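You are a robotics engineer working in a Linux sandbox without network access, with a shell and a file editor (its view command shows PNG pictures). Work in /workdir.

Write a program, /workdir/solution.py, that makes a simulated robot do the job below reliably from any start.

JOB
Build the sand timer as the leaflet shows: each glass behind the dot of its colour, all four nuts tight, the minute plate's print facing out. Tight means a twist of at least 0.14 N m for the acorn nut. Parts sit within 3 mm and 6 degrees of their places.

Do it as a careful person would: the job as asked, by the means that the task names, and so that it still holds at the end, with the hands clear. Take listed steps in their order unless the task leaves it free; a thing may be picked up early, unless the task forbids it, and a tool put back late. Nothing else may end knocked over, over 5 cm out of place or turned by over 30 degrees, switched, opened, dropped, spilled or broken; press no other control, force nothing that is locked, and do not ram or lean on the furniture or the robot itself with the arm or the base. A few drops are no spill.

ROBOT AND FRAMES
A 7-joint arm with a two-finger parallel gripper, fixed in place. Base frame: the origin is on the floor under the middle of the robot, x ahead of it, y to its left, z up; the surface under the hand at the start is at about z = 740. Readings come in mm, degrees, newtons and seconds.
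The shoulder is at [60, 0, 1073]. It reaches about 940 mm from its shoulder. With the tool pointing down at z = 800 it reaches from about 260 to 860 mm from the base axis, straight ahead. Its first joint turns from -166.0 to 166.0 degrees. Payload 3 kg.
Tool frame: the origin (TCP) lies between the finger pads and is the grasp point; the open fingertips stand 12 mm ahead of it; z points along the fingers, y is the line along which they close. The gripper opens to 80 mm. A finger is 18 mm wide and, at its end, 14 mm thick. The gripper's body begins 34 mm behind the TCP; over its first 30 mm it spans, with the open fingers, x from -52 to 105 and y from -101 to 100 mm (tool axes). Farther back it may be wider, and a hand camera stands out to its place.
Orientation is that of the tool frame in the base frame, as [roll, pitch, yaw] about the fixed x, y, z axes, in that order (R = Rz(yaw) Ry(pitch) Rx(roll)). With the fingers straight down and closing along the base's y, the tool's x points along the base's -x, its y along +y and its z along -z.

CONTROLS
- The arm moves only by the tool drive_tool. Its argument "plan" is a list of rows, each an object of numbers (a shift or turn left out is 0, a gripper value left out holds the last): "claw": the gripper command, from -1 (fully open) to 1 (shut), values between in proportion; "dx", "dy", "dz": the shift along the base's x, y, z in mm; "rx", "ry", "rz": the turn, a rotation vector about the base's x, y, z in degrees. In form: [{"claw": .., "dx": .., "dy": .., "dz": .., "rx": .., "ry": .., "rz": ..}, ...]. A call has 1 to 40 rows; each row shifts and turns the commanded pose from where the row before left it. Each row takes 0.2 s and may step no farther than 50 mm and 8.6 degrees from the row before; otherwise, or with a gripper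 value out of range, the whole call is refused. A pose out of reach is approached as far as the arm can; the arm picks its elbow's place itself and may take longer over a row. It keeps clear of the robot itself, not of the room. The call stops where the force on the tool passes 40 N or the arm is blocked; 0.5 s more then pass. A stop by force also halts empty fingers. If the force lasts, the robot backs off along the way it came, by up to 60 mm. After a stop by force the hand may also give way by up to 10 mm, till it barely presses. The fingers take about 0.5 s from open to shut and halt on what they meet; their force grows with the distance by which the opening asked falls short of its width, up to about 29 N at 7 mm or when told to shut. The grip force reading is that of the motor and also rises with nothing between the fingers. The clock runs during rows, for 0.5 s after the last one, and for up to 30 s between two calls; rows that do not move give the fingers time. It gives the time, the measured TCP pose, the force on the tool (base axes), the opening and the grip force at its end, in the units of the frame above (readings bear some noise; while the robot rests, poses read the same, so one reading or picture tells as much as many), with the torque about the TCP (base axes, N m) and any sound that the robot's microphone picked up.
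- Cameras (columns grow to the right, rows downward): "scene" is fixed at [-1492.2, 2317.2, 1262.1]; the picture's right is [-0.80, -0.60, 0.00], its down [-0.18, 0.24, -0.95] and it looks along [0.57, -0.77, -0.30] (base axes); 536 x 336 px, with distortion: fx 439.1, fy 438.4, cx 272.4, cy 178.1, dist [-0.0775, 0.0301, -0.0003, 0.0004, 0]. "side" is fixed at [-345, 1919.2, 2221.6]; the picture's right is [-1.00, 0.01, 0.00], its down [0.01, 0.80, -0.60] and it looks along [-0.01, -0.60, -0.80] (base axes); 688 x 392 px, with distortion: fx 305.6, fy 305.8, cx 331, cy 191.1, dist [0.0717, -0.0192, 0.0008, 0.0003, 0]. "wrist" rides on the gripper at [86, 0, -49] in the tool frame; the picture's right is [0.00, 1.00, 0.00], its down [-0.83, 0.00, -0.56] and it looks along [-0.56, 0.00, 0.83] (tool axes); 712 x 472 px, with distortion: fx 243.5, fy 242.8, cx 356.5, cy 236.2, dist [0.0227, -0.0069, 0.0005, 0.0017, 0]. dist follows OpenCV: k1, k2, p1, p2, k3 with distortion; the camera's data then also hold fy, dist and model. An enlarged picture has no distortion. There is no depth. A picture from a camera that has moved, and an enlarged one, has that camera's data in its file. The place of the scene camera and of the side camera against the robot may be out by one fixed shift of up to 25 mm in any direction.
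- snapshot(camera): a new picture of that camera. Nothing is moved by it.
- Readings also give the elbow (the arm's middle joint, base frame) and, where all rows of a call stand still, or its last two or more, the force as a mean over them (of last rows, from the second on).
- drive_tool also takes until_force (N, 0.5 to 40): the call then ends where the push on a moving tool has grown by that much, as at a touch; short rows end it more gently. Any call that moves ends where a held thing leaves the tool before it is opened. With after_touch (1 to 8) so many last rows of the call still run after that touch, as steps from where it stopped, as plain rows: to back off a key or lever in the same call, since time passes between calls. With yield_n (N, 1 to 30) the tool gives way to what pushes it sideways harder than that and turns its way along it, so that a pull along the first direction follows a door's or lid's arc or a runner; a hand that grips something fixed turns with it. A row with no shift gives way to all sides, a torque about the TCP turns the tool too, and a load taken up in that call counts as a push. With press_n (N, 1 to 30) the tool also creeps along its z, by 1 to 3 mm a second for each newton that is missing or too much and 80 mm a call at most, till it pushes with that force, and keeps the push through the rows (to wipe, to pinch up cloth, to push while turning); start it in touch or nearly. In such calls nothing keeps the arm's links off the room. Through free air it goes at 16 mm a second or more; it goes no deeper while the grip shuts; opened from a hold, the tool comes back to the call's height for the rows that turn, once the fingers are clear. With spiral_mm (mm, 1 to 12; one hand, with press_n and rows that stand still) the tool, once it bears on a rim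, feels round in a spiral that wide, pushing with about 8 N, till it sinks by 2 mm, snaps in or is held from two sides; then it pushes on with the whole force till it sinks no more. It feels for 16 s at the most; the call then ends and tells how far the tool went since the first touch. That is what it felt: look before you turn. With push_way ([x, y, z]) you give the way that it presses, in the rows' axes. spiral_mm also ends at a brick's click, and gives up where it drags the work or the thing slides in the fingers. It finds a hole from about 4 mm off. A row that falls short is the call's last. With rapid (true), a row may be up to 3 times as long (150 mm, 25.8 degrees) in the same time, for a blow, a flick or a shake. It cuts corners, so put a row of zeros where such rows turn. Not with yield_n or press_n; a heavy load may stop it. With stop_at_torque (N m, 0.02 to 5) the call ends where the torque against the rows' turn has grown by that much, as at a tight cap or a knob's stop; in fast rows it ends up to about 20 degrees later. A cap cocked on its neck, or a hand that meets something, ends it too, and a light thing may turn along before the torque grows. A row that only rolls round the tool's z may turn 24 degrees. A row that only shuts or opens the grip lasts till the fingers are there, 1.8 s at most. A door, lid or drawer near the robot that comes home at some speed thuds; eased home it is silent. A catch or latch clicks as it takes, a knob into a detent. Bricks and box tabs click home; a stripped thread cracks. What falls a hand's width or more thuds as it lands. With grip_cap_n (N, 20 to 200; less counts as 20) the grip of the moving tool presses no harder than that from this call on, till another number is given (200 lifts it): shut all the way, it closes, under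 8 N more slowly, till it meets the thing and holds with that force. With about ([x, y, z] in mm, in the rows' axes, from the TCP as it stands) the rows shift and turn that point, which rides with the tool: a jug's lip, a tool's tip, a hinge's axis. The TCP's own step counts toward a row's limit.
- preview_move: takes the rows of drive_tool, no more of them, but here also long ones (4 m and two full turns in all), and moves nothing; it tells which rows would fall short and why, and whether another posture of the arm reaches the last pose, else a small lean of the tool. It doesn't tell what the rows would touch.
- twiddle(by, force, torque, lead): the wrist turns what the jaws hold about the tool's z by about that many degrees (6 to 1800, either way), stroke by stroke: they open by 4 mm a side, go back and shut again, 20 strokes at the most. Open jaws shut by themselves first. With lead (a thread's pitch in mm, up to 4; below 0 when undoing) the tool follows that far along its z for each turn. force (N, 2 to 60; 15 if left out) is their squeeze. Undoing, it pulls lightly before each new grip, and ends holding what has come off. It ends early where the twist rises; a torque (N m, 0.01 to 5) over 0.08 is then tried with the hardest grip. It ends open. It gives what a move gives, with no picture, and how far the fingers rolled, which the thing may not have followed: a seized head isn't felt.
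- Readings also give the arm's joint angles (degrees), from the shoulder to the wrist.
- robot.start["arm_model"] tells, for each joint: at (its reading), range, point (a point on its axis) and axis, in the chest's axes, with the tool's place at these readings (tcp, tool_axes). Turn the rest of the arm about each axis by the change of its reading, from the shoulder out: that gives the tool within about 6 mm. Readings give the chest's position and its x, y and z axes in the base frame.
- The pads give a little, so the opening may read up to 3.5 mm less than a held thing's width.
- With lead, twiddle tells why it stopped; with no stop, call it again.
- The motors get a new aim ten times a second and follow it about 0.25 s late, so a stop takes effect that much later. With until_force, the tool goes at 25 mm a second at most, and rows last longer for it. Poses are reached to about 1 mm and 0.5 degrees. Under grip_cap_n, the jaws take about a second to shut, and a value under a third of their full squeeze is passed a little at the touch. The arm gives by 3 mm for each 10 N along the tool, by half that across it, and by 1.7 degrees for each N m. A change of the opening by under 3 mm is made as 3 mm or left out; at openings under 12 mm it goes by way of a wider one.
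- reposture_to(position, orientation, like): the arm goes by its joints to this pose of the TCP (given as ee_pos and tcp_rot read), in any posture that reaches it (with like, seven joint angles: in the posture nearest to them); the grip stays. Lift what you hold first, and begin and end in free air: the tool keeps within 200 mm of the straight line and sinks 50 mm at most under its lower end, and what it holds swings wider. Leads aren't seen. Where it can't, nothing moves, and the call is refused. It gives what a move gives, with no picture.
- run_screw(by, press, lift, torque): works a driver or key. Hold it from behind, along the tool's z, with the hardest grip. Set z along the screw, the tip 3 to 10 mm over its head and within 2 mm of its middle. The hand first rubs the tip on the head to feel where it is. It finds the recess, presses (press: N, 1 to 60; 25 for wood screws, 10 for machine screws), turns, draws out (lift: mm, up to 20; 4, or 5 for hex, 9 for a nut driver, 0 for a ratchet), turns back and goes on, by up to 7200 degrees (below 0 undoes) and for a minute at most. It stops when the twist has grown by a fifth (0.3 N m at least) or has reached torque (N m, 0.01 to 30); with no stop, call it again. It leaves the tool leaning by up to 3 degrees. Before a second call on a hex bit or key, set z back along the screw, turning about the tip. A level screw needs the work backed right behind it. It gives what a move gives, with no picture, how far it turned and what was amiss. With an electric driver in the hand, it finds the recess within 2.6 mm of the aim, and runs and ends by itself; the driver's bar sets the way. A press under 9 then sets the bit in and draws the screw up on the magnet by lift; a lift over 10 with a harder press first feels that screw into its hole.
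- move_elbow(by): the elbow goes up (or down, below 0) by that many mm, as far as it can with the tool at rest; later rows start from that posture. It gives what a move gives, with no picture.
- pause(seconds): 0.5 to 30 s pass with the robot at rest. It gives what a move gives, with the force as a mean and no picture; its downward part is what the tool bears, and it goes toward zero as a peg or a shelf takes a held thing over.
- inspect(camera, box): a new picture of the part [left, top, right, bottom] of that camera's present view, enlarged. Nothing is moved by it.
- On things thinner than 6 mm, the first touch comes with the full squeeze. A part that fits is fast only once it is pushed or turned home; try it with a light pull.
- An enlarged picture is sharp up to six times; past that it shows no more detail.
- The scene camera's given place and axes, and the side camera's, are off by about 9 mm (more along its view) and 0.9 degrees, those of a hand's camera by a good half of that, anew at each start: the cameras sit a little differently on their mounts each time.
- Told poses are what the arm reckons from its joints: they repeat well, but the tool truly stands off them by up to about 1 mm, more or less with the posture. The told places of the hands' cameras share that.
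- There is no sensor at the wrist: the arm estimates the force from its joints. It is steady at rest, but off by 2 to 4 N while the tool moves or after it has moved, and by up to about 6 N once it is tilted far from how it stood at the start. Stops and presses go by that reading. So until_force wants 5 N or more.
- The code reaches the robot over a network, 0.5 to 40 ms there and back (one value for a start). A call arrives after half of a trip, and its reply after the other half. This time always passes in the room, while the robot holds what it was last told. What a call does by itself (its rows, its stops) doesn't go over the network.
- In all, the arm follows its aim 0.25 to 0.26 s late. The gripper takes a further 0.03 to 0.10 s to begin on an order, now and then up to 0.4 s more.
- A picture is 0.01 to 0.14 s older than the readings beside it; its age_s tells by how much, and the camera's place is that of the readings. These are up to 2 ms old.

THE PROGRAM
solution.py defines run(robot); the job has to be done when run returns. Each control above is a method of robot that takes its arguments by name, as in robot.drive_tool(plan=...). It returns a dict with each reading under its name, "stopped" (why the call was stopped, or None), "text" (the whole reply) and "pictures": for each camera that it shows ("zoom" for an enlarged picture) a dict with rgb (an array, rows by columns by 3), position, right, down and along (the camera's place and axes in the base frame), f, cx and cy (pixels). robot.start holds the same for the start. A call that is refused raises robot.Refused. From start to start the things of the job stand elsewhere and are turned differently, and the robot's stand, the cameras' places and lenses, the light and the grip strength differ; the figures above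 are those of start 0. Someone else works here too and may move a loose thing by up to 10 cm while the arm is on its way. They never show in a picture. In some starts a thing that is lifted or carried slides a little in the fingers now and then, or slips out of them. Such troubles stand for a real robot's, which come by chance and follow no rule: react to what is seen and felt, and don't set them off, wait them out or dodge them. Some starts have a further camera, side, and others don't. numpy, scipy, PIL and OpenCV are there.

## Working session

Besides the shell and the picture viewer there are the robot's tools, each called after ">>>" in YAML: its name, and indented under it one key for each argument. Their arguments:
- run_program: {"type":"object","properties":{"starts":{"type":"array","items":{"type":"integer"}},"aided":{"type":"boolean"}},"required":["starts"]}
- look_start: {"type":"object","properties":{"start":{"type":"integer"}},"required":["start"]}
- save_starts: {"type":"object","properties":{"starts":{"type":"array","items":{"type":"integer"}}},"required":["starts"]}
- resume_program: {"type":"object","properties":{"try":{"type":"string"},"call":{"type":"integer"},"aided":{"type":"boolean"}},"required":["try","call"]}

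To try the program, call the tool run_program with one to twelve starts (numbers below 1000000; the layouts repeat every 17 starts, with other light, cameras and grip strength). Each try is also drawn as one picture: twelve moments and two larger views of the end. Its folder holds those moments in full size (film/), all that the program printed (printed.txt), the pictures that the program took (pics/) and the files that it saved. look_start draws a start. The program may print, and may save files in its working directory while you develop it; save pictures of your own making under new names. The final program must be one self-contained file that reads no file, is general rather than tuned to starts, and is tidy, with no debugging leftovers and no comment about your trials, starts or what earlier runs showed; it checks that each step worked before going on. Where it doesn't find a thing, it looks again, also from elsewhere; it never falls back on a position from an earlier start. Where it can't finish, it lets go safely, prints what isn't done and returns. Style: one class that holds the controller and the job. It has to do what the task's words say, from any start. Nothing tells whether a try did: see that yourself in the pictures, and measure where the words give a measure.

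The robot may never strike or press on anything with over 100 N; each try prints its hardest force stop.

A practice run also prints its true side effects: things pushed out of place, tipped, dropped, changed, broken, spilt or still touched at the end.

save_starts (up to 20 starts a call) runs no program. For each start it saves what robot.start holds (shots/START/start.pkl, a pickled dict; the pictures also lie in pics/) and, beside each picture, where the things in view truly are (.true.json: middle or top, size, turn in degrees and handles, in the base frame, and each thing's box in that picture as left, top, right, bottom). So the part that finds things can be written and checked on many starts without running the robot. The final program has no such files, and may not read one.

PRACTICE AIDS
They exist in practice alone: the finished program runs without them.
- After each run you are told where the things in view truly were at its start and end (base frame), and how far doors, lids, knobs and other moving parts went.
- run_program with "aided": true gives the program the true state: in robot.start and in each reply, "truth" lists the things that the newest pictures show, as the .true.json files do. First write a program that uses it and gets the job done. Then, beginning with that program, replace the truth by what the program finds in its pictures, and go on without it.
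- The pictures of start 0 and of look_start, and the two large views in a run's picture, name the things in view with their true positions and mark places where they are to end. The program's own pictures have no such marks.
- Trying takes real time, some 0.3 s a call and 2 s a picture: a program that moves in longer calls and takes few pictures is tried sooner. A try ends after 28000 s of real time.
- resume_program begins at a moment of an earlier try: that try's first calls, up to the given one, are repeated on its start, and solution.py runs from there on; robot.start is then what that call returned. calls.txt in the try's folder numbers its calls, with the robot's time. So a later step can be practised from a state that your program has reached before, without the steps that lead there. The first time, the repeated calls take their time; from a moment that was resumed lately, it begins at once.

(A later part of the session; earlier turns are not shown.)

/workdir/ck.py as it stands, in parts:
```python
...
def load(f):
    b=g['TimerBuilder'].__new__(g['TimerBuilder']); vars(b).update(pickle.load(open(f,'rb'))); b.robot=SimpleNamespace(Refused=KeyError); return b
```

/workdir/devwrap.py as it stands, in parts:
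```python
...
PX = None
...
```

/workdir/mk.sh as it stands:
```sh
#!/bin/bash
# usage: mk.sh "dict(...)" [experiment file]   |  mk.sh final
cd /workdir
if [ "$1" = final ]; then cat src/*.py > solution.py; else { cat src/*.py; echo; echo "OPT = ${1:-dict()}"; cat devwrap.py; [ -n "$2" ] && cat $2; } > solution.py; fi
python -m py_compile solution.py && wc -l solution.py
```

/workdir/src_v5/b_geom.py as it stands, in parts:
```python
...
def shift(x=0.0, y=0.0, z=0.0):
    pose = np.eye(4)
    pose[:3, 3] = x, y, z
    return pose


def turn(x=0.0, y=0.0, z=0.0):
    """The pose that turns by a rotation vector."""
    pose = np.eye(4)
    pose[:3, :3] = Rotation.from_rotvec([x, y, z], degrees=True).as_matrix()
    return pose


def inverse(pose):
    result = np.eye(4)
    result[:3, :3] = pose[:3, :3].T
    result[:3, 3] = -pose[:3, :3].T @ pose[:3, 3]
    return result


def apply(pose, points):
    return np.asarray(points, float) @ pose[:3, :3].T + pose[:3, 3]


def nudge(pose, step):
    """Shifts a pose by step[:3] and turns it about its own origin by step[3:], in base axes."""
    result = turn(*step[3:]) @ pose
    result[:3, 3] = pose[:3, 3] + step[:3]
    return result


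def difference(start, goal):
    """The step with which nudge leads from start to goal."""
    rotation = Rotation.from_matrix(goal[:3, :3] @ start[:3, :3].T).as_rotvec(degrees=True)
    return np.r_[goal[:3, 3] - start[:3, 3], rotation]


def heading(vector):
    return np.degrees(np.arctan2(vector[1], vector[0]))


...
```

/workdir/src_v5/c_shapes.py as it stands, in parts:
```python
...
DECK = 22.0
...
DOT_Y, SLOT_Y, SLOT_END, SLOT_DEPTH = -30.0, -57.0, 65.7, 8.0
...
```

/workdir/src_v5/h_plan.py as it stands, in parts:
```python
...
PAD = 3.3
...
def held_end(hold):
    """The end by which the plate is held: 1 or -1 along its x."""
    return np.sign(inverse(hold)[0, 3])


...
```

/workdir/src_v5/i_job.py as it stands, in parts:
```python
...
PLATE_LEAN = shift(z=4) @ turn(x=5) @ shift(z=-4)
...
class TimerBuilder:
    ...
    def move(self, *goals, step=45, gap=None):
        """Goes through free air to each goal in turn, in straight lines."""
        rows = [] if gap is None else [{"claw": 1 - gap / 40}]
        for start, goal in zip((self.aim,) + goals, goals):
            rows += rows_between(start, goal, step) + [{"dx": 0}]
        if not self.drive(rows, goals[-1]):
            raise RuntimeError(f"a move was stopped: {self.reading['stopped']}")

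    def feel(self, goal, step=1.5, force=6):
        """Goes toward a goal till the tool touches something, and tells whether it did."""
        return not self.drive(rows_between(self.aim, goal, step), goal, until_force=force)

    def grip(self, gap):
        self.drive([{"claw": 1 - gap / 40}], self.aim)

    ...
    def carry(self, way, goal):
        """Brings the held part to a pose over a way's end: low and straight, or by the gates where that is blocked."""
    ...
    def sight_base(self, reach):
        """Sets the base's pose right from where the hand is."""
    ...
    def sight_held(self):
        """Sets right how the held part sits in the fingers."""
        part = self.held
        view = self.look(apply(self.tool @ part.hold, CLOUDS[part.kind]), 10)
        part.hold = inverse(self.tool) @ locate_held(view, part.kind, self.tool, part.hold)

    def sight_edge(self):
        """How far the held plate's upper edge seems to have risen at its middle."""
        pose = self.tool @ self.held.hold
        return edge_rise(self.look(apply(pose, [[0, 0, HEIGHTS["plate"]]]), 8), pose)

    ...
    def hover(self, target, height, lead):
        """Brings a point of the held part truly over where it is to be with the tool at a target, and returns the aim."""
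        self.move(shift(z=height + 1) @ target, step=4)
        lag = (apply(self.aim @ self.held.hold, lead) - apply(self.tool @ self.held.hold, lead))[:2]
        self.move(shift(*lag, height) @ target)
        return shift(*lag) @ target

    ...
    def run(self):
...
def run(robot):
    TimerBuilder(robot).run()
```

```bash
cd /workdir; python - <<'EOF'
import json,glob
f=glob.glob('shots/*/pics/*wrist*.true.json')[0]
for t in json.load(open(f)) if isinstance(json.load(open(f)),list) else json.load(open(f))['things']:
    if 'plate' in t['name'] or 'base' in t['name']: print(t)
EOF
grep -h "TRUE-est" runs/*/log.txt | grep plate | head -5; cat exp_common.py | head -40
```

```text
{'name': 'timer base', 'centre': [519.0, 35.0, 808.0], 'size': [210.0, 116.0, 137.0], 'yaw': -15.0, 'tilt': 0, 'foot_top_z': [740.0, 877.0], 'box': [96, 180, 228, 346]}
{'name': 'minute plate', 'centre': [759.0, 82.0, 761.0], 'size': [130.0, 3.0, 32.0], 'yaw': -103.0, 'tilt': 0, 'foot_top_z': [745.0, 777.0], 'box': [221, 326, 282, 347]}
 662 1448.7   sight plate match 0.89 d [-0.2 -0.2  0.   0.   0.  -0.3] TRUE-est [-0.5 -0.4  0.1] yaw -104.0 tilt 0
 664 1450.4   sight plate match 0.98 d [ 0.3  0.6  0.   0.   0.  -0. ] TRUE-est [-0.8 -1.   0.1] yaw -104.0 tilt 0
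 670 1457.7   held plate match 0.49 -> 0.68 d [-0.  -0.3  0.1  0.1 -0.  -0.1] free 0.68 [-0. -0.  0.] TRUE-est [-0.1 -0.8  0.7] yaw -103.0 tilt 13
 671 1457.7   held plate match 0.72 -> 0.70 d [ 0.   0.  -0.   0.  -0.  -0.1] free 0.70 [ 0.  0. -0.] TRUE-est [-0.1 -0.8  0.7] yaw -103.0 tilt 13
 672 1457.7   held plate match 0.63 -> 0.69 d [-0.  -0.1  0.   0.  -0.  -0. ] free 0.69 [-0. -0.  0.] TRUE-est [-0.2 -0.8  0.7] yaw -103.0 tilt 13
import pickle,time
W=shift(589.52,-66.96,740)@turn(z=169.15)
class B:
    def __init__(s,robot):
        s.r=robot; s.last=robot.start; s.aim=s.T; s.shots=[]
        s.start=pickle.load(open('/workdir/shots/0/start.pkl','rb')) if 'arm_model' not in robot.start else robot.start
        s.arm=read_arm(s.start)
    @property
    def T(s):
        T=shift(*s.last['ee_pos']); T[:3,:3]=Rotation.from_euler('xyz',s.last['tcp_rot'],degrees=True).as_matrix(); return T
    def show(s,tag=''):
        l=s.last; print(tag,'t',l['time'],'inW',np.round(apply(inverse(W),l['ee_pos']),1),'err',np.round(difference(s.aim,s.T),1),'F',l['ft_force'],'M',l['moment'],'gap',l['finger_gap'],l['grasp_force'],(l['stopped'] or '')[:40],[x for x in l['text'].split('\n') if x.split(':')[0] not in ('time','ee_pos','tcp_rot','ft_force','moment','finger_gap','grasp_force','joint angles','elbow','chest position','chest axes','mean force') and not x.startswith(('joints allow','stopped in','stops so'))])
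    def go(s,T,gap=None,step=45,still=0,tag=None,**kw):
        d=difference(s.aim,T)
        n=int(max(1,np.ceil(np.linalg.norm(d[:3])/step),np.ceil(np.linalg.norm(d[3:])/8)))
        row=dict(zip(['dx','dy','dz','rx','ry','rz'],[float(v) for v in d/n]))
        if gap is not None: row['claw']=1-gap/40
        s.last=s.r.drive_tool(plan=[row]*n+[{'dx':0}]*still,**kw)
        s.aim=T
        if tag or s.last['stopped']: s.show(tag or 'STOP')
        if s.last['stopped']: s.aim=s.T
    def fly(s,T):
        q,ok=postures(s.arm,[T]); assert ok[0],q
        s.last=s.r.reposture_to(position=T[:3,3].tolist(),orientation=Rotation.from_matrix(T[:3,:3]).as_euler('xyz',degrees=True).tolist(),like=q[0].tolist()); s.aim=T
        if s.last['stopped']: s.show('FLY')
    def grip(s,gap,tag='grip',**kw):
        s.last=s.r.drive_tool(plan=[{'claw':1-gap/40}],**kw); tag and s.show(tag)
    def zoom(s,P,h,name,asp=1.5):
        c=s.T@shift(86,0,-49); c[:3,:3]=c[:3,:3]@np.array([[0,1,0],[-.827,0,-.562],[-.562,0,.827]]).T
        u,v=project(SimpleNamespace(pose=c,focal=243.5,centre=np.array([356.5,236.2])),np.array(P,float))[0]; H,W=472,712
        u=np.clip(u,asp*h,W-asp*h); v=np.clip(v,h,H-h)
        r=s.r.inspect(camera='wrist',box=[int(u-asp*h),int(v-h),int(u+asp*h),int(v+h)])
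        s.shots.append(dict(name=name,pic=r['pictures']['zoom'],T=s.T,gap=s.last['finger_gap'])); pickle.dump(s.shots,open('shots.pkl','wb'))
    def pick(s,G,gap,name,up=70,lift=None,**kw):
        hi=shift(z=max(940-G[2,3],up))@G
        s.fly(hi); s.go(shift(z=30)@G,gap=gap); s.go(G,step=15,still=1,tag='at'); s.grip(0,**kw); s.zoom(G[:3,3]-[0,0,10],70,name+'_grip'); s.go(shift(z=25)@G,step=12); s.go(hi if lift is None else shift(z=lift)@G,still=1,tag='lifted'); s.zoom(s.T[:3,3]-[0,0,10],70,name+'_held')
    def trial(s,G,offs,above,tag,press=2,force=6):
        for o in offs:
            H=nudge(G,np.r_[W[:3,:3]@o,0,0,0])
            s.go(shift(z=above)@H,still=1); e=difference(s.T,s.aim)
```

```bash
cd /workdir; cat > exp18.py <<'EOF'
def plate_only(b):
    for s in b.steps[:-1]: s.done = True
    real = b.scene
    def scene(without=(), timer=True):
        for s in b.steps[:-1]: s.placed = True
        try: return real(without, timer)
        finally:
            for s in b.steps[:-1]: s.placed = False
    b.scene = scene
    b.plan_shifting = lambda: None
SWEEPS = dict(old=((2, 2), (2, -1), (-2, -3), (0, -4)),
              zig=((2.5, 2), (2.5, -0.5), (-2.5, -1.5), (2, -2.5), (-2, -3.5), (1.5, -4.5), (-1.5, -5.5), (1.5, -6.5), (-1.5, -7.5), (0, -8)))
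def experiment(b):
    plate_only(b)
    def tp(): return [t for t in PX.truth if 'plate' in t['name']][0]
    def install(way):
        part = b.held; hold0 = part.hold.copy()
        goal = inverse(b.base) @ way.pose @ part.hold; step = b.steps[-1]
        b.carry(way, way.lifted); b.sight_base(12); b.sight_held()
        trials = [(m, o, l) for m in SWEEPS for o in (-1.5, 0, 1.5) for l in (5, 2)]
        for i in np.random.permutation(len(trials)):
            m, o, lean = trials[i]
            g = goal @ shift(z=4) @ turn(x=lean - 5) @ shift(z=-4)
            b.move(shift(z=step.entry + 10) @ b.base @ g @ inverse(part.hold)); b.sight_base(3); b.sight_held()
            target = shift(*o * b.base[:2, 1]) @ b.base @ g @ inverse(part.hold)
            target = b.hover(target, step.entry + 3, [-65 * held_end(part.hold), 0, 0])
            r0 = b.sight_edge()
            b.move(*(shift(*side * b.base[:2, 1], step.entry + z) @ target for side, z in SWEEPS[m]), step=0.7)
            f0 = tp()['foot_top_z']
            b.feel(shift(z=-10) @ target)
            r1 = b.sight_edge(); t = tp()
            print('T', m, o, lean, 'foot', f0[0], t['foot_top_z'][0], 'stop %.1f' % (b.tool[2, 3] - target[2, 3]), 'rise %.1f %.1f' % (r0, r1 - r0), 'call', PX.n)
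            hit = t['foot_top_z'][0] < 760
            pose = b.tool @ part.hold
            if hit: rest = b.base @ goal @ inverse(PLATE_LEAN) @ turn(y=0.7 * held_end(hold0))
            else: rest = shift(*pose[:2, 3], b.table + DECK) @ turn(z=heading(pose[:3, 0]))
            b.move(b.aim @ part.hold @ shift(z=4) @ turn(x=-lean) @ shift(z=-4) @ inverse(part.hold), step=1)
            b.grip(13); b.move(rest @ inverse(hold0), step=2); b.grip(0); part.hold = hold0.copy()
            b.move(shift(z=20) @ b.aim, step=5)
        raise SystemExit
    b.install = install
    b.run()
EOF
./mk.sh "dict(save=True, troubles=2)" exp18.py
```

```text
2103 solution.py
```

>>> run_program:
  starts: [157,162,163,164,137,139,144,145]
  aided: true

```text
start 157: the program ran to its end; ended at 283 s after 243 calls; force stops 0; side effects: none; picture: runs/029_start157/film.png
truly, at the start (base frame, mm): timer base middle [596.0, 95.0, 808.0], turned -90.0 degrees; cork seat middle [580.0, 275.0, 750.0], turned -3.0 degrees; blue sand glass middle [725.0, 271.0, 793.0], turned 99.0 degrees; steel cap middle [689.0, 461.0, 753.0], turned -18.0 degrees; cork seat middle [598.0, 514.0, 750.0], turned -179.0 degrees; yellow sand glass middle [735.0, 201.0, 793.0], turned 99.0 degrees; steel cap middle [610.0, 330.0, 753.0], turned -23.0 degrees; cork seat middle [471.0, 112.0, 750.0], turned -6.0 degrees; red sand glass middle [830.0, 437.0, 787.0], turned -12.0 degrees; steel cap middle [402.0, 216.0, 753.0], turned 45.0 degrees; spindle middle [758.0, -162.0, 796.0], turned 80.0 degrees; spindle middle [748.0, -221.0, 796.0], turned 80.0 degrees; spindle middle [738.0, -280.0, 796.0], turned 80.0 degrees; spindle middle [728.0, -339.0, 796.0], turned 80.0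 degrees; timer top middle [639.0, -255.0, 764.0], turned 96.0 degrees; minute plate middle [742.0, 38.0, 761.0], turned -67.0 degrees
truly, at the end (base frame, mm): timer base middle [596.0, 95.0, 808.0], turned -90.0 degrees; cork seat middle [580.0, 275.0, 750.0], turned -3.0 degrees; blue sand glass middle [725.0, 271.0, 793.0], turned 99.0 degrees; steel cap middle [689.0, 461.0, 753.0], turned -18.0 degrees; cork seat middle [598.0, 514.0, 750.0], turned -179.0 degrees; yellow sand glass middle [735.0, 201.0, 793.0], turned 99.0 degrees; steel cap middle [610.0, 330.0, 753.0], turned -23.0 degrees; cork seat middle [471.0, 112.0, 750.0], turned -6.0 degrees; red sand glass middle [830.0, 437.0, 787.0], turned -12.0 degrees; steel cap middle [402.0, 216.0, 753.0], turned 45.0 degrees; spindle middle [758.0, -162.0, 796.0], turned 80.0 degrees; spindle middle [748.0, -221.0, 796.0], turned 80.0 degrees; spindle middle [738.0, -280.0, 796.0], turned 80.0 degrees; spindle middle [728.0, -339.0, 796.0], turned 80.0 degrees; timer top middle [639.0, -255.0, 764.0], turned 96.0 degrees; minute plate middle [551.0, 64.0, 775.0], turned -90.0 degrees
T zig 1.5 5 foot 762.0 762.0 stop -5.2 rise 2.5 5.7 call 85
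T old 1.5 5 foot 754.0 754.0 stop -4.6 rise 1.1 5.6 call 99
T zig -1.5 2 foot 754.0 755.0 stop -1.8 rise 3.2 1.5 call 114
T old 0 5 foot 760.0 757.0 stop -1.2 rise 1.9 2.6 call 128
T old 1.5 2 foot 760.0 757.0 stop -1.2 rise 2.0 2.0 call 142
T old -1.5 5 foot 758.0 762.0 stop -4.1 rise 2.1 5.3 call 156
T zig 0 2 foot 754.0 761.0 stop -5.5 rise -0.3 9.6 call 171
Trouble: the plate has slipped out of the fingers
Trouble: no plate was found
done 18/19 sim 283 real 542 cpu 60

start 162: the program ran to its end; ended at 282 s after 231 calls; force stops 0; side effects: none; picture: runs/029_start162/film.png
truly, at the start (base frame, mm): timer base middle [656.0, -17.0, 808.0], turned -95.0 degrees; cork seat middle [603.0, 155.0, 750.0], turned -39.0 degrees; blue sand glass middle [731.0, 256.0, 793.0], turned 125.0 degrees; steel cap middle [440.0, 118.0, 753.0], turned 158.0 degrees; cork seat middle [518.0, 230.0, 750.0], turned -119.0 degrees; yellow sand glass middle [771.0, 198.0, 793.0], turned 125.0 degrees; steel cap middle [504.0, 129.0, 753.0], turned 45.0 degrees; cork seat middle [523.0, -18.0, 750.0], turned -31.0 degrees; red sand glass middle [691.0, 314.0, 793.0], turned 125.0 degrees; steel cap middle [479.0, 282.0, 753.0], turned -9.0 degrees; spindle middle [751.0, -224.0, 796.0], turned 95.0 degrees; spindle middle [756.0, -283.0, 796.0], turned 95.0 degrees; spindle middle [761.0, -343.0, 796.0], turned 95.0 degrees; spindle middle [766.0, -403.0, 796.0], turned 95.0 degrees; timer top middle [681.0, -320.0, 764.0], turned -85.0 degrees; minute plate middle [764.0, -69.0, 761.0], turned -96.0 degrees
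truly, at the end (base frame, mm): timer base middle [656.0, -17.0, 808.0], turned -95.0 degrees; cork seat middle [603.0, 155.0, 750.0], turned -39.0 degrees; blue sand glass middle [731.0, 256.0, 793.0], turned 125.0 degrees; steel cap middle [440.0, 118.0, 753.0], turned 158.0 degrees; cork seat middle [518.0, 230.0, 750.0], turned -119.0 degrees; yellow sand glass middle [771.0, 198.0, 793.0], turned 125.0 degrees; steel cap middle [504.0, 129.0, 753.0], turned 45.0 degrees; cork seat middle [523.0, -18.0, 750.0], turned -31.0 degrees; red sand glass middle [691.0, 314.0, 793.0], turned 125.0 degrees; steel cap middle [479.0, 282.0, 753.0], turned -9.0 degrees; spindle middle [355.0, 284.0, 788.0], turned 134.0 degrees; spindle middle [756.0, -283.0, 796.0], turned 95.0 degrees; spindle middle [761.0, -343.0, 796.0], turned 95.0 degrees; spindle middle [766.0, -403.0, 796.0], turned 95.0 degrees; timer top middle [681.0, -320.0, 764.0], turned -85.0 degrees; minute plate middle [606.0, -40.0, 778.0], turned -94.0 degrees
T old 1.5 5 foot 762.0 762.0 stop -5.2 rise 2.5 5.4 call 101
T zig 1.5 5 foot 754.0 754.0 stop -4.8 rise 1.3 5.7 call 116
T zig 0 2 foot 754.0 757.0 stop -1.4 rise 2.9 2.3 call 131
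T old 1.5 2 foot 761.0 761.0 stop -2.7 rise 2.6 4.2 call 145
T old -1.5 5 foot 764.0 762.0 stop -8.9 rise 9.5 -9.1 call 159
Trouble: the plate has slipped out of the fingers
Trouble: no plate was found
done 18/19 sim 282 real 580 cpu 124

start 163: the program ran to its end; ended at 326 s after 249 calls; force stops 0; side effects: timer plate is still touched; picture: runs/029_start163/film.png
truly, at the start (base frame, mm): timer base middle [648.0, -29.0, 808.0], turned -86.0 degrees; cork seat middle [742.0, 196.0, 750.0], turned -117.0 degrees; blue sand glass middle [670.0, 300.0, 793.0], turned 91.0 degrees; steel cap middle [679.0, 135.0, 753.0], turned -62.0 degrees; cork seat middle [452.0, 240.0, 750.0], turned -81.0 degrees; yellow sand glass middle [671.0, 230.0, 793.0], turned 91.0 degrees; steel cap middle [579.0, 274.0, 753.0], turned 143.0 degrees; cork seat middle [545.0, 403.0, 750.0], turned -3.0 degrees; red sand glass middle [810.0, 334.0, 787.0], turned -115.0 degrees; steel cap middle [511.0, -50.0, 753.0], turned 22.0 degrees; spindle middle [774.0, -232.0, 796.0], turned 81.0 degrees; spindle middle [764.0, -291.0, 796.0], turned 81.0 degrees; spindle middle [755.0, -350.0, 796.0], turned 81.0 degrees; spindle middle [745.0, -409.0, 796.0], turned 81.0 degrees; timer top middle [465.0, -372.0, 746.0], turned -77.0 degrees; minute plate middle [757.0, 43.0, 761.0], turned -85.0 degrees
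truly, at the end (base frame, mm): timer base middle [647.0, -29.0, 808.0], turned -86.0 degrees; cork seat middle [742.0, 196.0, 750.0], turned -117.0 degrees; blue sand glass middle [670.0, 300.0, 793.0], turned 91.0 degrees; steel cap middle [679.0, 135.0, 753.0], turned -62.0 degrees; cork seat middle [452.0, 240.0, 750.0], turned -81.0 degrees; yellow sand glass middle [671.0, 230.0, 793.0], turned 91.0 degrees; steel cap middle [579.0, 274.0, 753.0], turned 143.0 degrees; cork seat middle [545.0, 403.0, 750.0], turned -3.0 degrees; red sand glass middle [810.0, 334.0, 787.0], turned -115.0 degrees; steel cap middle [511.0, -50.0, 753.0], turned 22.0 degrees; spindle middle [774.0, -232.0, 796.0], turned 81.0 degrees; spindle middle [764.0, -291.0, 796.0], turned 81.0 degrees; spindle middle [755.0, -350.0, 796.0], turned 81.0 degrees; spindle middle [745.0, -409.0, 796.0], turned 81.0 degrees; timer top middle [465.0, -372.0, 746.0], turned -77.0 degrees; minute plate middle [600.0, 9.0, 796.0], turned -86.0 degrees
T old 0 5 foot 759.0 754.0 stop -0.4 rise 2.6 0.4 call 84
T zig 0 2 foot 755.0 754.0 stop -0.8 rise 3.4 0.6 call 99
T zig -1.5 2 foot 755.0 754.0 stop -0.9 rise 2.9 0.8 call 114
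T zig 1.5 5 foot 755.0 754.0 stop -0.6 rise 3.4 0.8 call 129
T old 0 2 foot 759.0 754.0 stop -0.9 rise 3.3 0.8 call 143
T old 1.5 5 foot 762.0 762.0 stop -5.7 rise 3.2 6.4 call 157
T old -1.5 2 foot 757.0 754.0 stop -0.1 rise 3.2 0.3 call 171
T old -1.5 5 foot 760.0 754.0 stop -1.2 rise 3.7 0.9 call 185
T zig 0 5 foot 755.0 754.0 stop -1.2 rise 3.9 -0.3 call 200
T zig -1.5 5 foot 755.0 754.0 stop -1.0 rise 3.6 1.0 call 215
T old 1.5 2 foot 762.0 759.0 stop -3.8 rise 3.9 3.8 call 229
T zig 1.5 2 foot 760.0 758.0 stop -3.0 rise 3.5 2.8 call 244
done 18/19 sim 326 real 563 cpu 34

start 164: the program ran to its end; ended at 326 s after 269 calls; force stops 0; side effects: none; picture: runs/029_start164/film.png
truly, at the start (base frame, mm): timer base middle [429.0, 37.0, 808.0], turned -11.0 degrees; cork seat middle [589.0, 368.0, 750.0], turned 78.0 degrees; blue sand glass middle [700.0, 301.0, 793.0], turned 86.0 degrees; steel cap middle [458.0, 146.0, 753.0], turned 5.0 degrees; cork seat middle [715.0, 74.0, 750.0], turned 75.0 degrees; yellow sand glass middle [694.0, 231.0, 793.0], turned 86.0 degrees; steel cap middle [396.0, 148.0, 753.0], turned 68.0 degrees; cork seat middle [595.0, 120.0, 750.0], turned 92.0 degrees; red sand glass middle [705.0, 371.0, 793.0], turned 86.0 degrees; spindle middle [780.0, -150.0, 796.0], turned 86.0 degrees; spindle middle [776.0, -210.0, 796.0], turned 86.0 degrees; spindle middle [772.0, -270.0, 796.0], turned 86.0 degrees; spindle middle [768.0, -330.0, 796.0], turned 86.0 degrees; timer top middle [697.0, -235.0, 764.0], turned -94.0 degrees; minute plate middle [785.0, 101.0, 761.0], turned -89.0 degrees; acorn nut middle [597.0, -3.0, 750.0], turned 49.0 degrees
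truly, at the end (base frame, mm): timer base middle [429.0, 37.0, 808.0], turned -11.0 degrees; cork seat middle [589.0, 368.0, 750.0], turned 78.0 degrees; blue sand glass middle [700.0, 301.0, 793.0], turned 86.0 degrees; steel cap middle [458.0, 146.0, 753.0], turned 5.0 degrees; cork seat middle [715.0, 74.0, 750.0], turned 75.0 degrees; yellow sand glass middle [694.0, 231.0, 793.0], turned 86.0 degrees; steel cap middle [396.0, 148.0, 753.0], turned 68.0 degrees; cork seat middle [595.0, 120.0, 750.0], turned 92.0 degrees; red sand glass middle [705.0, 371.0, 793.0], turned 86.0 degrees; spindle middle [780.0, -150.0, 796.0], turned 86.0 degrees; spindle middle [776.0, -210.0, 796.0], turned 86.0 degrees; spindle middle [772.0, -270.0, 796.0], turned 86.0 degrees; spindle middle [768.0, -330.0, 796.0], turned 86.0 degrees; timer top middle [697.0, -235.0, 764.0], turned -94.0 degrees; minute plate middle [450.0, -12.0, 775.0], turned -11.0 degrees; acorn nut middle [597.0, -3.0, 750.0], turned 49.0 degrees
T old 0 2 foot 760.0 754.0 stop -1.6 rise 4.1 0.6 call 81
T old 1.5 2 foot 762.0 762.0 stop -6.0 rise 3.3 6.3 call 95
T zig 0 2 foot 755.0 755.0 stop -2.2 rise 3.1 1.4 call 110
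T zig -1.5 2 foot 762.0 762.0 stop -4.6 rise 2.3 6.1 call 125
T old -1.5 5 foot 757.0 755.0 stop -1.8 rise 3.7 0.9 call 139
T old -1.5 2 foot 760.0 757.0 stop -1.5 rise 2.9 1.8 call 153
T zig -1.5 5 foot 754.0 758.0 stop -2.4 rise 2.8 2.5 call 168
T old 0 5 foot 760.0 763.0 stop -3.2 rise 2.6 5.3 call 182
T zig 1.5 5 foot 754.0 762.0 stop -6.6 rise 1.4 8.6 call 197
Trouble: the plate has slipped out of the fingers
Trouble: no plate was found
done 18/19 sim 326 real 573 cpu 61

start 137: the program ran to its end; ended at 269 s after 230 calls; force stops 0; side effects: none; picture: runs/029_start137/film.png
truly, at the start (base frame, mm): timer base middle [646.0, 38.0, 808.0], turned -99.0 degrees; cork seat middle [446.0, 65.0, 750.0], turned -165.0 degrees; blue sand glass middle [686.0, 285.0, 793.0], turned 75.0 degrees; steel cap middle [534.0, 192.0, 753.0], turned -13.0 degrees; cork seat middle [458.0, 446.0, 750.0], turned 51.0 degrees; yellow sand glass middle [668.0, 217.0, 793.0], turned 75.0 degrees; steel cap middle [698.0, 462.0, 753.0], turned -86.0 degrees; cork seat middle [500.0, 258.0, 750.0], turned -62.0 degrees; red sand glass middle [705.0, 353.0, 793.0], turned 75.0 degrees; steel cap middle [826.0, 343.0, 753.0], turned -173.0 degrees; spindle middle [747.0, -236.0, 796.0], turned 87.0 degrees; spindle middle [744.0, -296.0, 796.0], turned 87.0 degrees; spindle middle [740.0, -356.0, 796.0], turned 87.0 degrees; spindle middle [737.0, -416.0, 796.0], turned 87.0 degrees; timer top middle [650.0, -353.0, 764.0], turned 90.0 degrees; minute plate middle [763.0, 72.0, 761.0], turned -86.0 degrees
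truly, at the end (base frame, mm): timer base middle [646.0, 38.0, 808.0], turned -99.0 degrees; cork seat middle [446.0, 65.0, 750.0], turned -165.0 degrees; blue sand glass middle [686.0, 285.0, 793.0], turned 75.0 degrees; steel cap middle [534.0, 192.0, 753.0], turned -13.0 degrees; cork seat middle [458.0, 446.0, 750.0], turned 51.0 degrees; yellow sand glass middle [668.0, 217.0, 793.0], turned 75.0 degrees; steel cap middle [698.0, 462.0, 753.0], turned -86.0 degrees; cork seat middle [500.0, 258.0, 750.0], turned -62.0 degrees; red sand glass middle [705.0, 353.0, 793.0], turned 75.0 degrees; steel cap middle [826.0, 343.0, 753.0], turned -173.0 degrees; spindle middle [747.0, -236.0, 796.0], turned 87.0 degrees; spindle middle [744.0, -296.0, 796.0], turned 87.0 degrees; spindle middle [740.0, -356.0, 796.0], turned 87.0 degrees; spindle middle [737.0, -416.0, 796.0], turned 87.0 degrees; timer top middle [650.0, -353.0, 764.0], turned 90.0 degrees; minute plate middle [606.0, 73.0, 775.0], turned -98.0 degrees
T zig -1.5 5 foot 755.0 755.0 stop -1.6 rise 2.1 1.6 call 85
T zig 0 5 foot 754.0 754.0 stop -0.3 rise 1.3 0.3 call 100
T old 1.5 2 foot 762.0 762.0 stop -3.9 rise 1.5 5.7 call 114
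T old -1.5 5 foot 754.0 754.0 stop -4.8 rise 1.8 4.0 call 128
T zig -1.5 2 foot 754.0 762.0 stop -2.9 rise 2.4 4.8 call 143
T zig 1.5 2 foot 755.0 762.0 stop -5.9 rise 2.4 6.6 call 158
Trouble: the plate has slipped out of the fingers
Trouble: no plate was found
done 18/19 sim 269 real 496 cpu 61

start 139: the program ran to its end; ended at 327 s after 272 calls; force stops 0; side effects: none; picture: runs/029_start139/film.png
truly, at the start (base frame, mm): timer base middle [519.0, 35.0, 808.0], turned -15.0 degrees; cork seat middle [634.0, 387.0, 750.0], turned 111.0 degrees; blue sand glass middle [752.0, 327.0, 793.0], turned 88.0 degrees; steel cap middle [567.0, 282.0, 753.0], turned 61.0 degrees; cork seat middle [442.0, 184.0, 750.0], turned 61.0 degrees; yellow sand glass middle [750.0, 257.0, 793.0], turned 88.0 degrees; steel cap middle [507.0, 404.0, 753.0], turned 117.0 degrees; cork seat middle [512.0, 263.0, 750.0], turned 122.0 degrees; red sand glass middle [754.0, 397.0, 793.0], turned 88.0 degrees; steel cap middle [628.0, 194.0, 753.0], turned -142.0 degrees; spindle middle [791.0, -101.0, 796.0], turned 90.0 degrees; spindle middle [791.0, -161.0, 796.0], turned 90.0 degrees; spindle middle [790.0, -221.0, 796.0], turned 90.0 degrees; spindle middle [790.0, -281.0, 796.0], turned 90.0 degrees; timer top middle [713.0, -191.0, 764.0], turned -90.0 degrees; minute plate middle [759.0, 82.0, 761.0], turned -103.0 degrees
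truly, at the end (base frame, mm): timer base middle [519.0, 35.0, 808.0], turned -15.0 degrees; cork seat middle [634.0, 387.0, 750.0], turned 111.0 degrees; blue sand glass middle [752.0, 327.0, 793.0], turned 88.0 degrees; steel cap middle [567.0, 282.0, 753.0], turned 61.0 degrees; cork seat middle [442.0, 184.0, 750.0], turned 61.0 degrees; yellow sand glass middle [750.0, 257.0, 793.0], turned 88.0 degrees; steel cap middle [507.0, 404.0, 753.0], turned 117.0 degrees; cork seat middle [512.0, 263.0, 750.0], turned 122.0 degrees; red sand glass middle [754.0, 397.0, 793.0], turned 88.0 degrees; steel cap middle [628.0, 194.0, 753.0], turned -142.0 degrees; spindle middle [791.0, -101.0, 796.0], turned 90.0 degrees; spindle middle [791.0, -161.0, 796.0], turned 90.0 degrees; spindle middle [790.0, -221.0, 796.0], turned 90.0 degrees; spindle middle [790.0, -281.0, 796.0], turned 90.0 degrees; timer top middle [713.0, -191.0, 764.0], turned -90.0 degrees; minute plate middle [523.0, -82.0, 741.0], turned -7.0 degrees
T zig -1.5 2 foot 756.0 754.0 stop -1.4 rise 10.0 0.8 call 85
T zig -1.5 5 foot 755.0 756.0 stop -1.3 rise 6.7 6.9 call 100
T old -1.5 5 foot 758.0 757.0 stop -1.6 rise 10.7 -6.2 call 114
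T old 0 5 foot 759.0 756.0 stop -1.4 rise 11.7 3.6 call 128
T old -1.5 2 foot 760.0 755.0 stop -1.1 rise 13.1 -9.5 call 142
T old 1.5 5 foot 762.0 762.0 stop -4.3 rise 11.8 9.0 call 156
T zig 1.5 2 foot 754.0 757.0 stop -6.5 rise 6.2 2.7 call 171
T old 1.5 2 foot 760.0 762.0 stop -2.7 rise 8.6 0.3 call 185
T zig 1.5 5 foot 754.0 762.0 stop -7.0 rise 5.1 5.6 call 200
Trouble: the plate has slipped out of the fingers
Trouble: no plate was found
done 18/19 sim 327 real 572 cpu 67

start 144: the program ran to its end; ended at 326 s after 249 calls; force stops 0; side effects: timer plate is still touched; picture: runs/029_start144/film.png
truly, at the start (base frame, mm): timer base middle [605.0, 2.0, 808.0], turned -81.0 degrees; cork seat middle [613.0, 169.0, 750.0], turned 146.0 degrees; blue sand glass middle [783.0, 324.0, 793.0], turned 89.0 degrees; steel cap middle [496.0, 342.0, 753.0], turned -21.0 degrees; cork seat middle [759.0, 51.0, 750.0], turned -26.0 degrees; yellow sand glass middle [783.0, 254.0, 793.0], turned 89.0 degrees; steel cap middle [399.0, 317.0, 753.0], turned 25.0 degrees; cork seat middle [452.0, -68.0, 750.0], turned 112.0 degrees; red sand glass middle [600.0, 486.0, 787.0], turned -178.0 degrees; steel cap middle [710.0, 162.0, 753.0], turned -126.0 degrees; spindle middle [719.0, -222.0, 796.0], turned 108.0 degrees; spindle middle [737.0, -279.0, 796.0], turned 108.0 degrees; spindle middle [756.0, -336.0, 796.0], turned 108.0 degrees; spindle middle [775.0, -393.0, 796.0], turned 108.0 degrees; timer top middle [702.0, -418.0, 760.0], turned -72.0 degrees; minute plate middle [747.0, -60.0, 761.0], turned -86.0 degrees
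truly, at the end (base frame, mm): timer base middle [605.0, 2.0, 808.0], turned -81.0 degrees; blue sand glass middle [783.0, 324.0, 793.0], turned 89.0 degrees; cork seat middle [759.0, 51.0, 750.0], turned -26.0 degrees; yellow sand glass middle [783.0, 254.0, 793.0], turned 89.0 degrees; cork seat middle [452.0, -68.0, 750.0], turned 112.0 degrees; red sand glass middle [600.0, 486.0, 787.0], turned -178.0 degrees; spindle middle [719.0, -222.0, 796.0], turned 108.0 degrees; spindle middle [737.0, -279.0, 796.0], turned 108.0 degrees; timer top middle [702.0, -418.0, 760.0], turned -72.0 degrees; minute plate middle [568.0, -52.0, 796.0], turned -81.0 degrees; acorn nut middle [504.0, -208.0, 754.0], turned 84.0 degrees; acorn nut middle [495.0, -273.0, 750.0], turned 176.0 degrees; slotted block middle [747.0, -60.0, 747.0], turned -86.0 degrees; peg board middle [697.0, -323.0, 760.0], turned -72.0 degrees; timer leaflet middle [927.0, -84.0, 873.0], turned -90.0 degrees
T zig 1.5 5 foot 756.0 754.0 stop -1.0 rise 2.5 0.1 call 85
T zig 1.5 2 foot 755.0 754.0 stop -0.3 rise 2.9 -0.1 call 100
T old 1.5 5 foot 762.0 754.0 stop -0.6 rise 2.6 0.6 call 114
T old -1.5 2 foot 759.0 754.0 stop -0.6 rise 2.9 1.4 call 128
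T zig 0 5 foot 754.0 754.0 stop -0.2 rise 2.5 0.1 call 143
T old -1.5 5 foot 759.0 754.0 stop -1.0 rise 3.3 0.4 call 157
T zig -1.5 5 foot 755.0 754.0 stop -1.6 rise 3.4 0.5 call 172
T zig 0 2 foot 754.0 754.0 stop -1.0 rise 2.9 0.2 call 187
T zig -1.5 2 foot 755.0 754.0 stop -1.0 rise 3.4 1.5 call 202
T old 0 5 foot 759.0 754.0 stop -0.7 rise 2.6 0.9 call 216
T old 1.5 2 foot 758.0 754.0 stop -1.5 rise 3.6 0.1 call 230
T old 0 2 foot 759.0 754.0 stop -1.0 rise 2.6 0.4 call 244
done 18/19 sim 326 real 574 cpu 31

start 145: the program ran to its end; ended at 299 s after 245 calls; force stops 0; side effects: none; picture: runs/029_start145/film.png
truly, at the start (base frame, mm): timer base middle [656.0, -17.0, 808.0], turned -95.0 degrees; cork seat middle [603.0, 155.0, 750.0], turned -39.0 degrees; blue sand glass middle [731.0, 256.0, 793.0], turned 125.0 degrees; steel cap middle [440.0, 118.0, 753.0], turned 158.0 degrees; cork seat middle [518.0, 230.0, 750.0], turned -119.0 degrees; yellow sand glass middle [771.0, 198.0, 793.0], turned 125.0 degrees; steel cap middle [504.0, 129.0, 753.0], turned 45.0 degrees; cork seat middle [523.0, -18.0, 750.0], turned -31.0 degrees; red sand glass middle [691.0, 314.0, 793.0], turned 125.0 degrees; steel cap middle [479.0, 282.0, 753.0], turned -9.0 degrees; spindle middle [751.0, -224.0, 796.0], turned 95.0 degrees; spindle middle [756.0, -283.0, 796.0], turned 95.0 degrees; spindle middle [761.0, -343.0, 796.0], turned 95.0 degrees; spindle middle [766.0, -403.0, 796.0], turned 95.0 degrees; timer top middle [681.0, -320.0, 764.0], turned -85.0 degrees; minute plate middle [764.0, -69.0, 761.0], turned -96.0 degrees
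truly, at the end (base frame, mm): timer base middle [656.0, -17.0, 808.0], turned -95.0 degrees; cork seat middle [603.0, 155.0, 750.0], turned -39.0 degrees; blue sand glass middle [731.0, 256.0, 793.0], turned 125.0 degrees; steel cap middle [440.0, 118.0, 753.0], turned 158.0 degrees; cork seat middle [518.0, 230.0, 750.0], turned -119.0 degrees; yellow sand glass middle [771.0, 198.0, 793.0], turned 125.0 degrees; steel cap middle [504.0, 129.0, 753.0], turned 45.0 degrees; cork seat middle [523.0, -18.0, 750.0], turned -31.0 degrees; red sand glass middle [691.0, 314.0, 793.0], turned 125.0 degrees; steel cap middle [479.0, 282.0, 753.0], turned -9.0 degrees; spindle middle [355.0, 283.0, 788.0], turned 134.0 degrees; spindle middle [756.0, -283.0, 796.0], turned 95.0 degrees; spindle middle [761.0, -343.0, 796.0], turned 95.0 degrees; spindle middle [766.0, -403.0, 796.0], turned 95.0 degrees; timer top middle [681.0, -320.0, 764.0], turned -85.0 degrees; minute plate middle [608.0, -45.0, 775.0], turned -95.0 degrees
T old 0 5 foot 759.0 759.0 stop -2.6 rise 2.3 17.7 call 101
T zig -1.5 2 foot 762.0 762.0 stop -5.0 rise 13.9 4.4 call 116
T old 0 2 foot 757.0 754.0 stop -1.2 rise 3.0 0.7 call 130
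T zig 1.5 2 foot 754.0 757.0 stop -1.4 rise 3.0 2.0 call 145
T old 1.5 2 foot 760.0 762.0 stop -2.2 rise 3.0 3.8 call 159
T old -1.5 5 foot 754.0 762.0 stop -6.5 rise 1.6 23.4 call 173
Trouble: the plate has slipped out of the fingers
Trouble: no plate was found
done 18/19 sim 299 real 620 cpu 126
```

```bash
cd /workdir; cat > exp19.py <<'EOF'
def plate_only(b):
    for s in b.steps[:-1]: s.done = True
    real = b.scene
    def scene(without=(), timer=True):
        for s in b.steps[:-1]: s.placed = True
        try: return real(without, timer)
        finally:
            for s in b.steps[:-1]: s.placed = False
    b.scene = scene
    b.plan_shifting = lambda: None
ZIG = ((2.5, 2), (2.5, -0.5), (-2.5, -1.5), (2, -2.5), (-2, -3.5), (1.5, -4.5), (-1.5, -5.5), (1.5, -6.3), (-1.5, -7), (0, -7.5))
def experiment(b):
    plate_only(b)
    def tp(): return [t for t in PX.truth if 'plate' in t['name']][0]
    def install(way):
        part = b.held; end = held_end(part.hold)
        goal = inverse(b.base) @ way.pose @ part.hold; step = b.steps[-1]
        b.carry(way, way.lifted); b.sight_base(12); b.sight_held()
        trials = [(o, l) for o in (-1.2, 0, 1.2) for l in (0, 4)]
        trials = [trials[i] for i in np.random.permutation(6)] + [(np.random.choice([-4.5, 4.5]), 0), (0, 0), (0, 4)]
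        for o, lean in trials:
            g = goal @ shift(z=4) @ turn(x=lean - 5) @ shift(z=-4)
            b.move(shift(z=step.entry + 10) @ b.base @ g @ inverse(part.hold)); b.sight_base(3); b.sight_held()
            target = shift(*o * b.base[:2, 1]) @ b.base @ g @ inverse(part.hold)
            target = b.hover(target, step.entry + 3, [-65 * end, 0, 0])
            b.move(*(shift(*side * b.base[:2, 1], step.entry + z) @ target for side, z in ZIG), step=0.7)
            f0 = tp()['foot_top_z']; straight = b.aim; m0 = b.reading['moment'][2]; h0 = part.hold; b0 = b.base
            b.move(nudge(straight, [0, 0, 0, 0, 0, -1.25 * end]), nudge(straight, [0, 0, 0, 0, 0, -2.5 * end]))
            m1 = b.reading['moment'][2]; give = difference(b.aim, b.tool)[5]
            b.sight_base(4); b.sight_held(); rel = inverse(b.base) @ b.tool @ part.hold; f1 = tp()['foot_top_z']
            print('T', o, lean, 'foot', f0[0], f1[0], 'skew %.2f' % (-end * heading(rel[:3, 0])), 'far %.1f' % (apply(rel, [-65 * end, 0, 0])[1] - SLOT_Y),
                  'M %.2f give %.2f' % ((m1 - m0) * end, give * end), 'inhand %.2f' % (difference(b.tool @ h0, b.tool @ part.hold)[5] * end), 'base', difference(b0, b.base)[[0, 1, 5]], PX.n)
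            b.move(straight); part.hold = h0
            if f1[0] > 757:
                pads, pose = apply(b.tool, [0, 0, PAD]), b.tool @ part.hold
                pitch = end * np.degrees((f1[0] - 740 + b.table - apply(pose, [-65 * end, 0, 0])[2]) / 124)
                part.hold = inverse(b.tool) @ shift(*pads) @ turn(*pitch * pose[:3, 1]) @ shift(*-pads) @ pose
            b.move(shift(z=18) @ b.aim, step=5)
        raise SystemExit
    b.install = install
    b.run()
EOF
./mk.sh "dict(save=True, troubles=1)" exp19.py
```

```text
2102 solution.py
```

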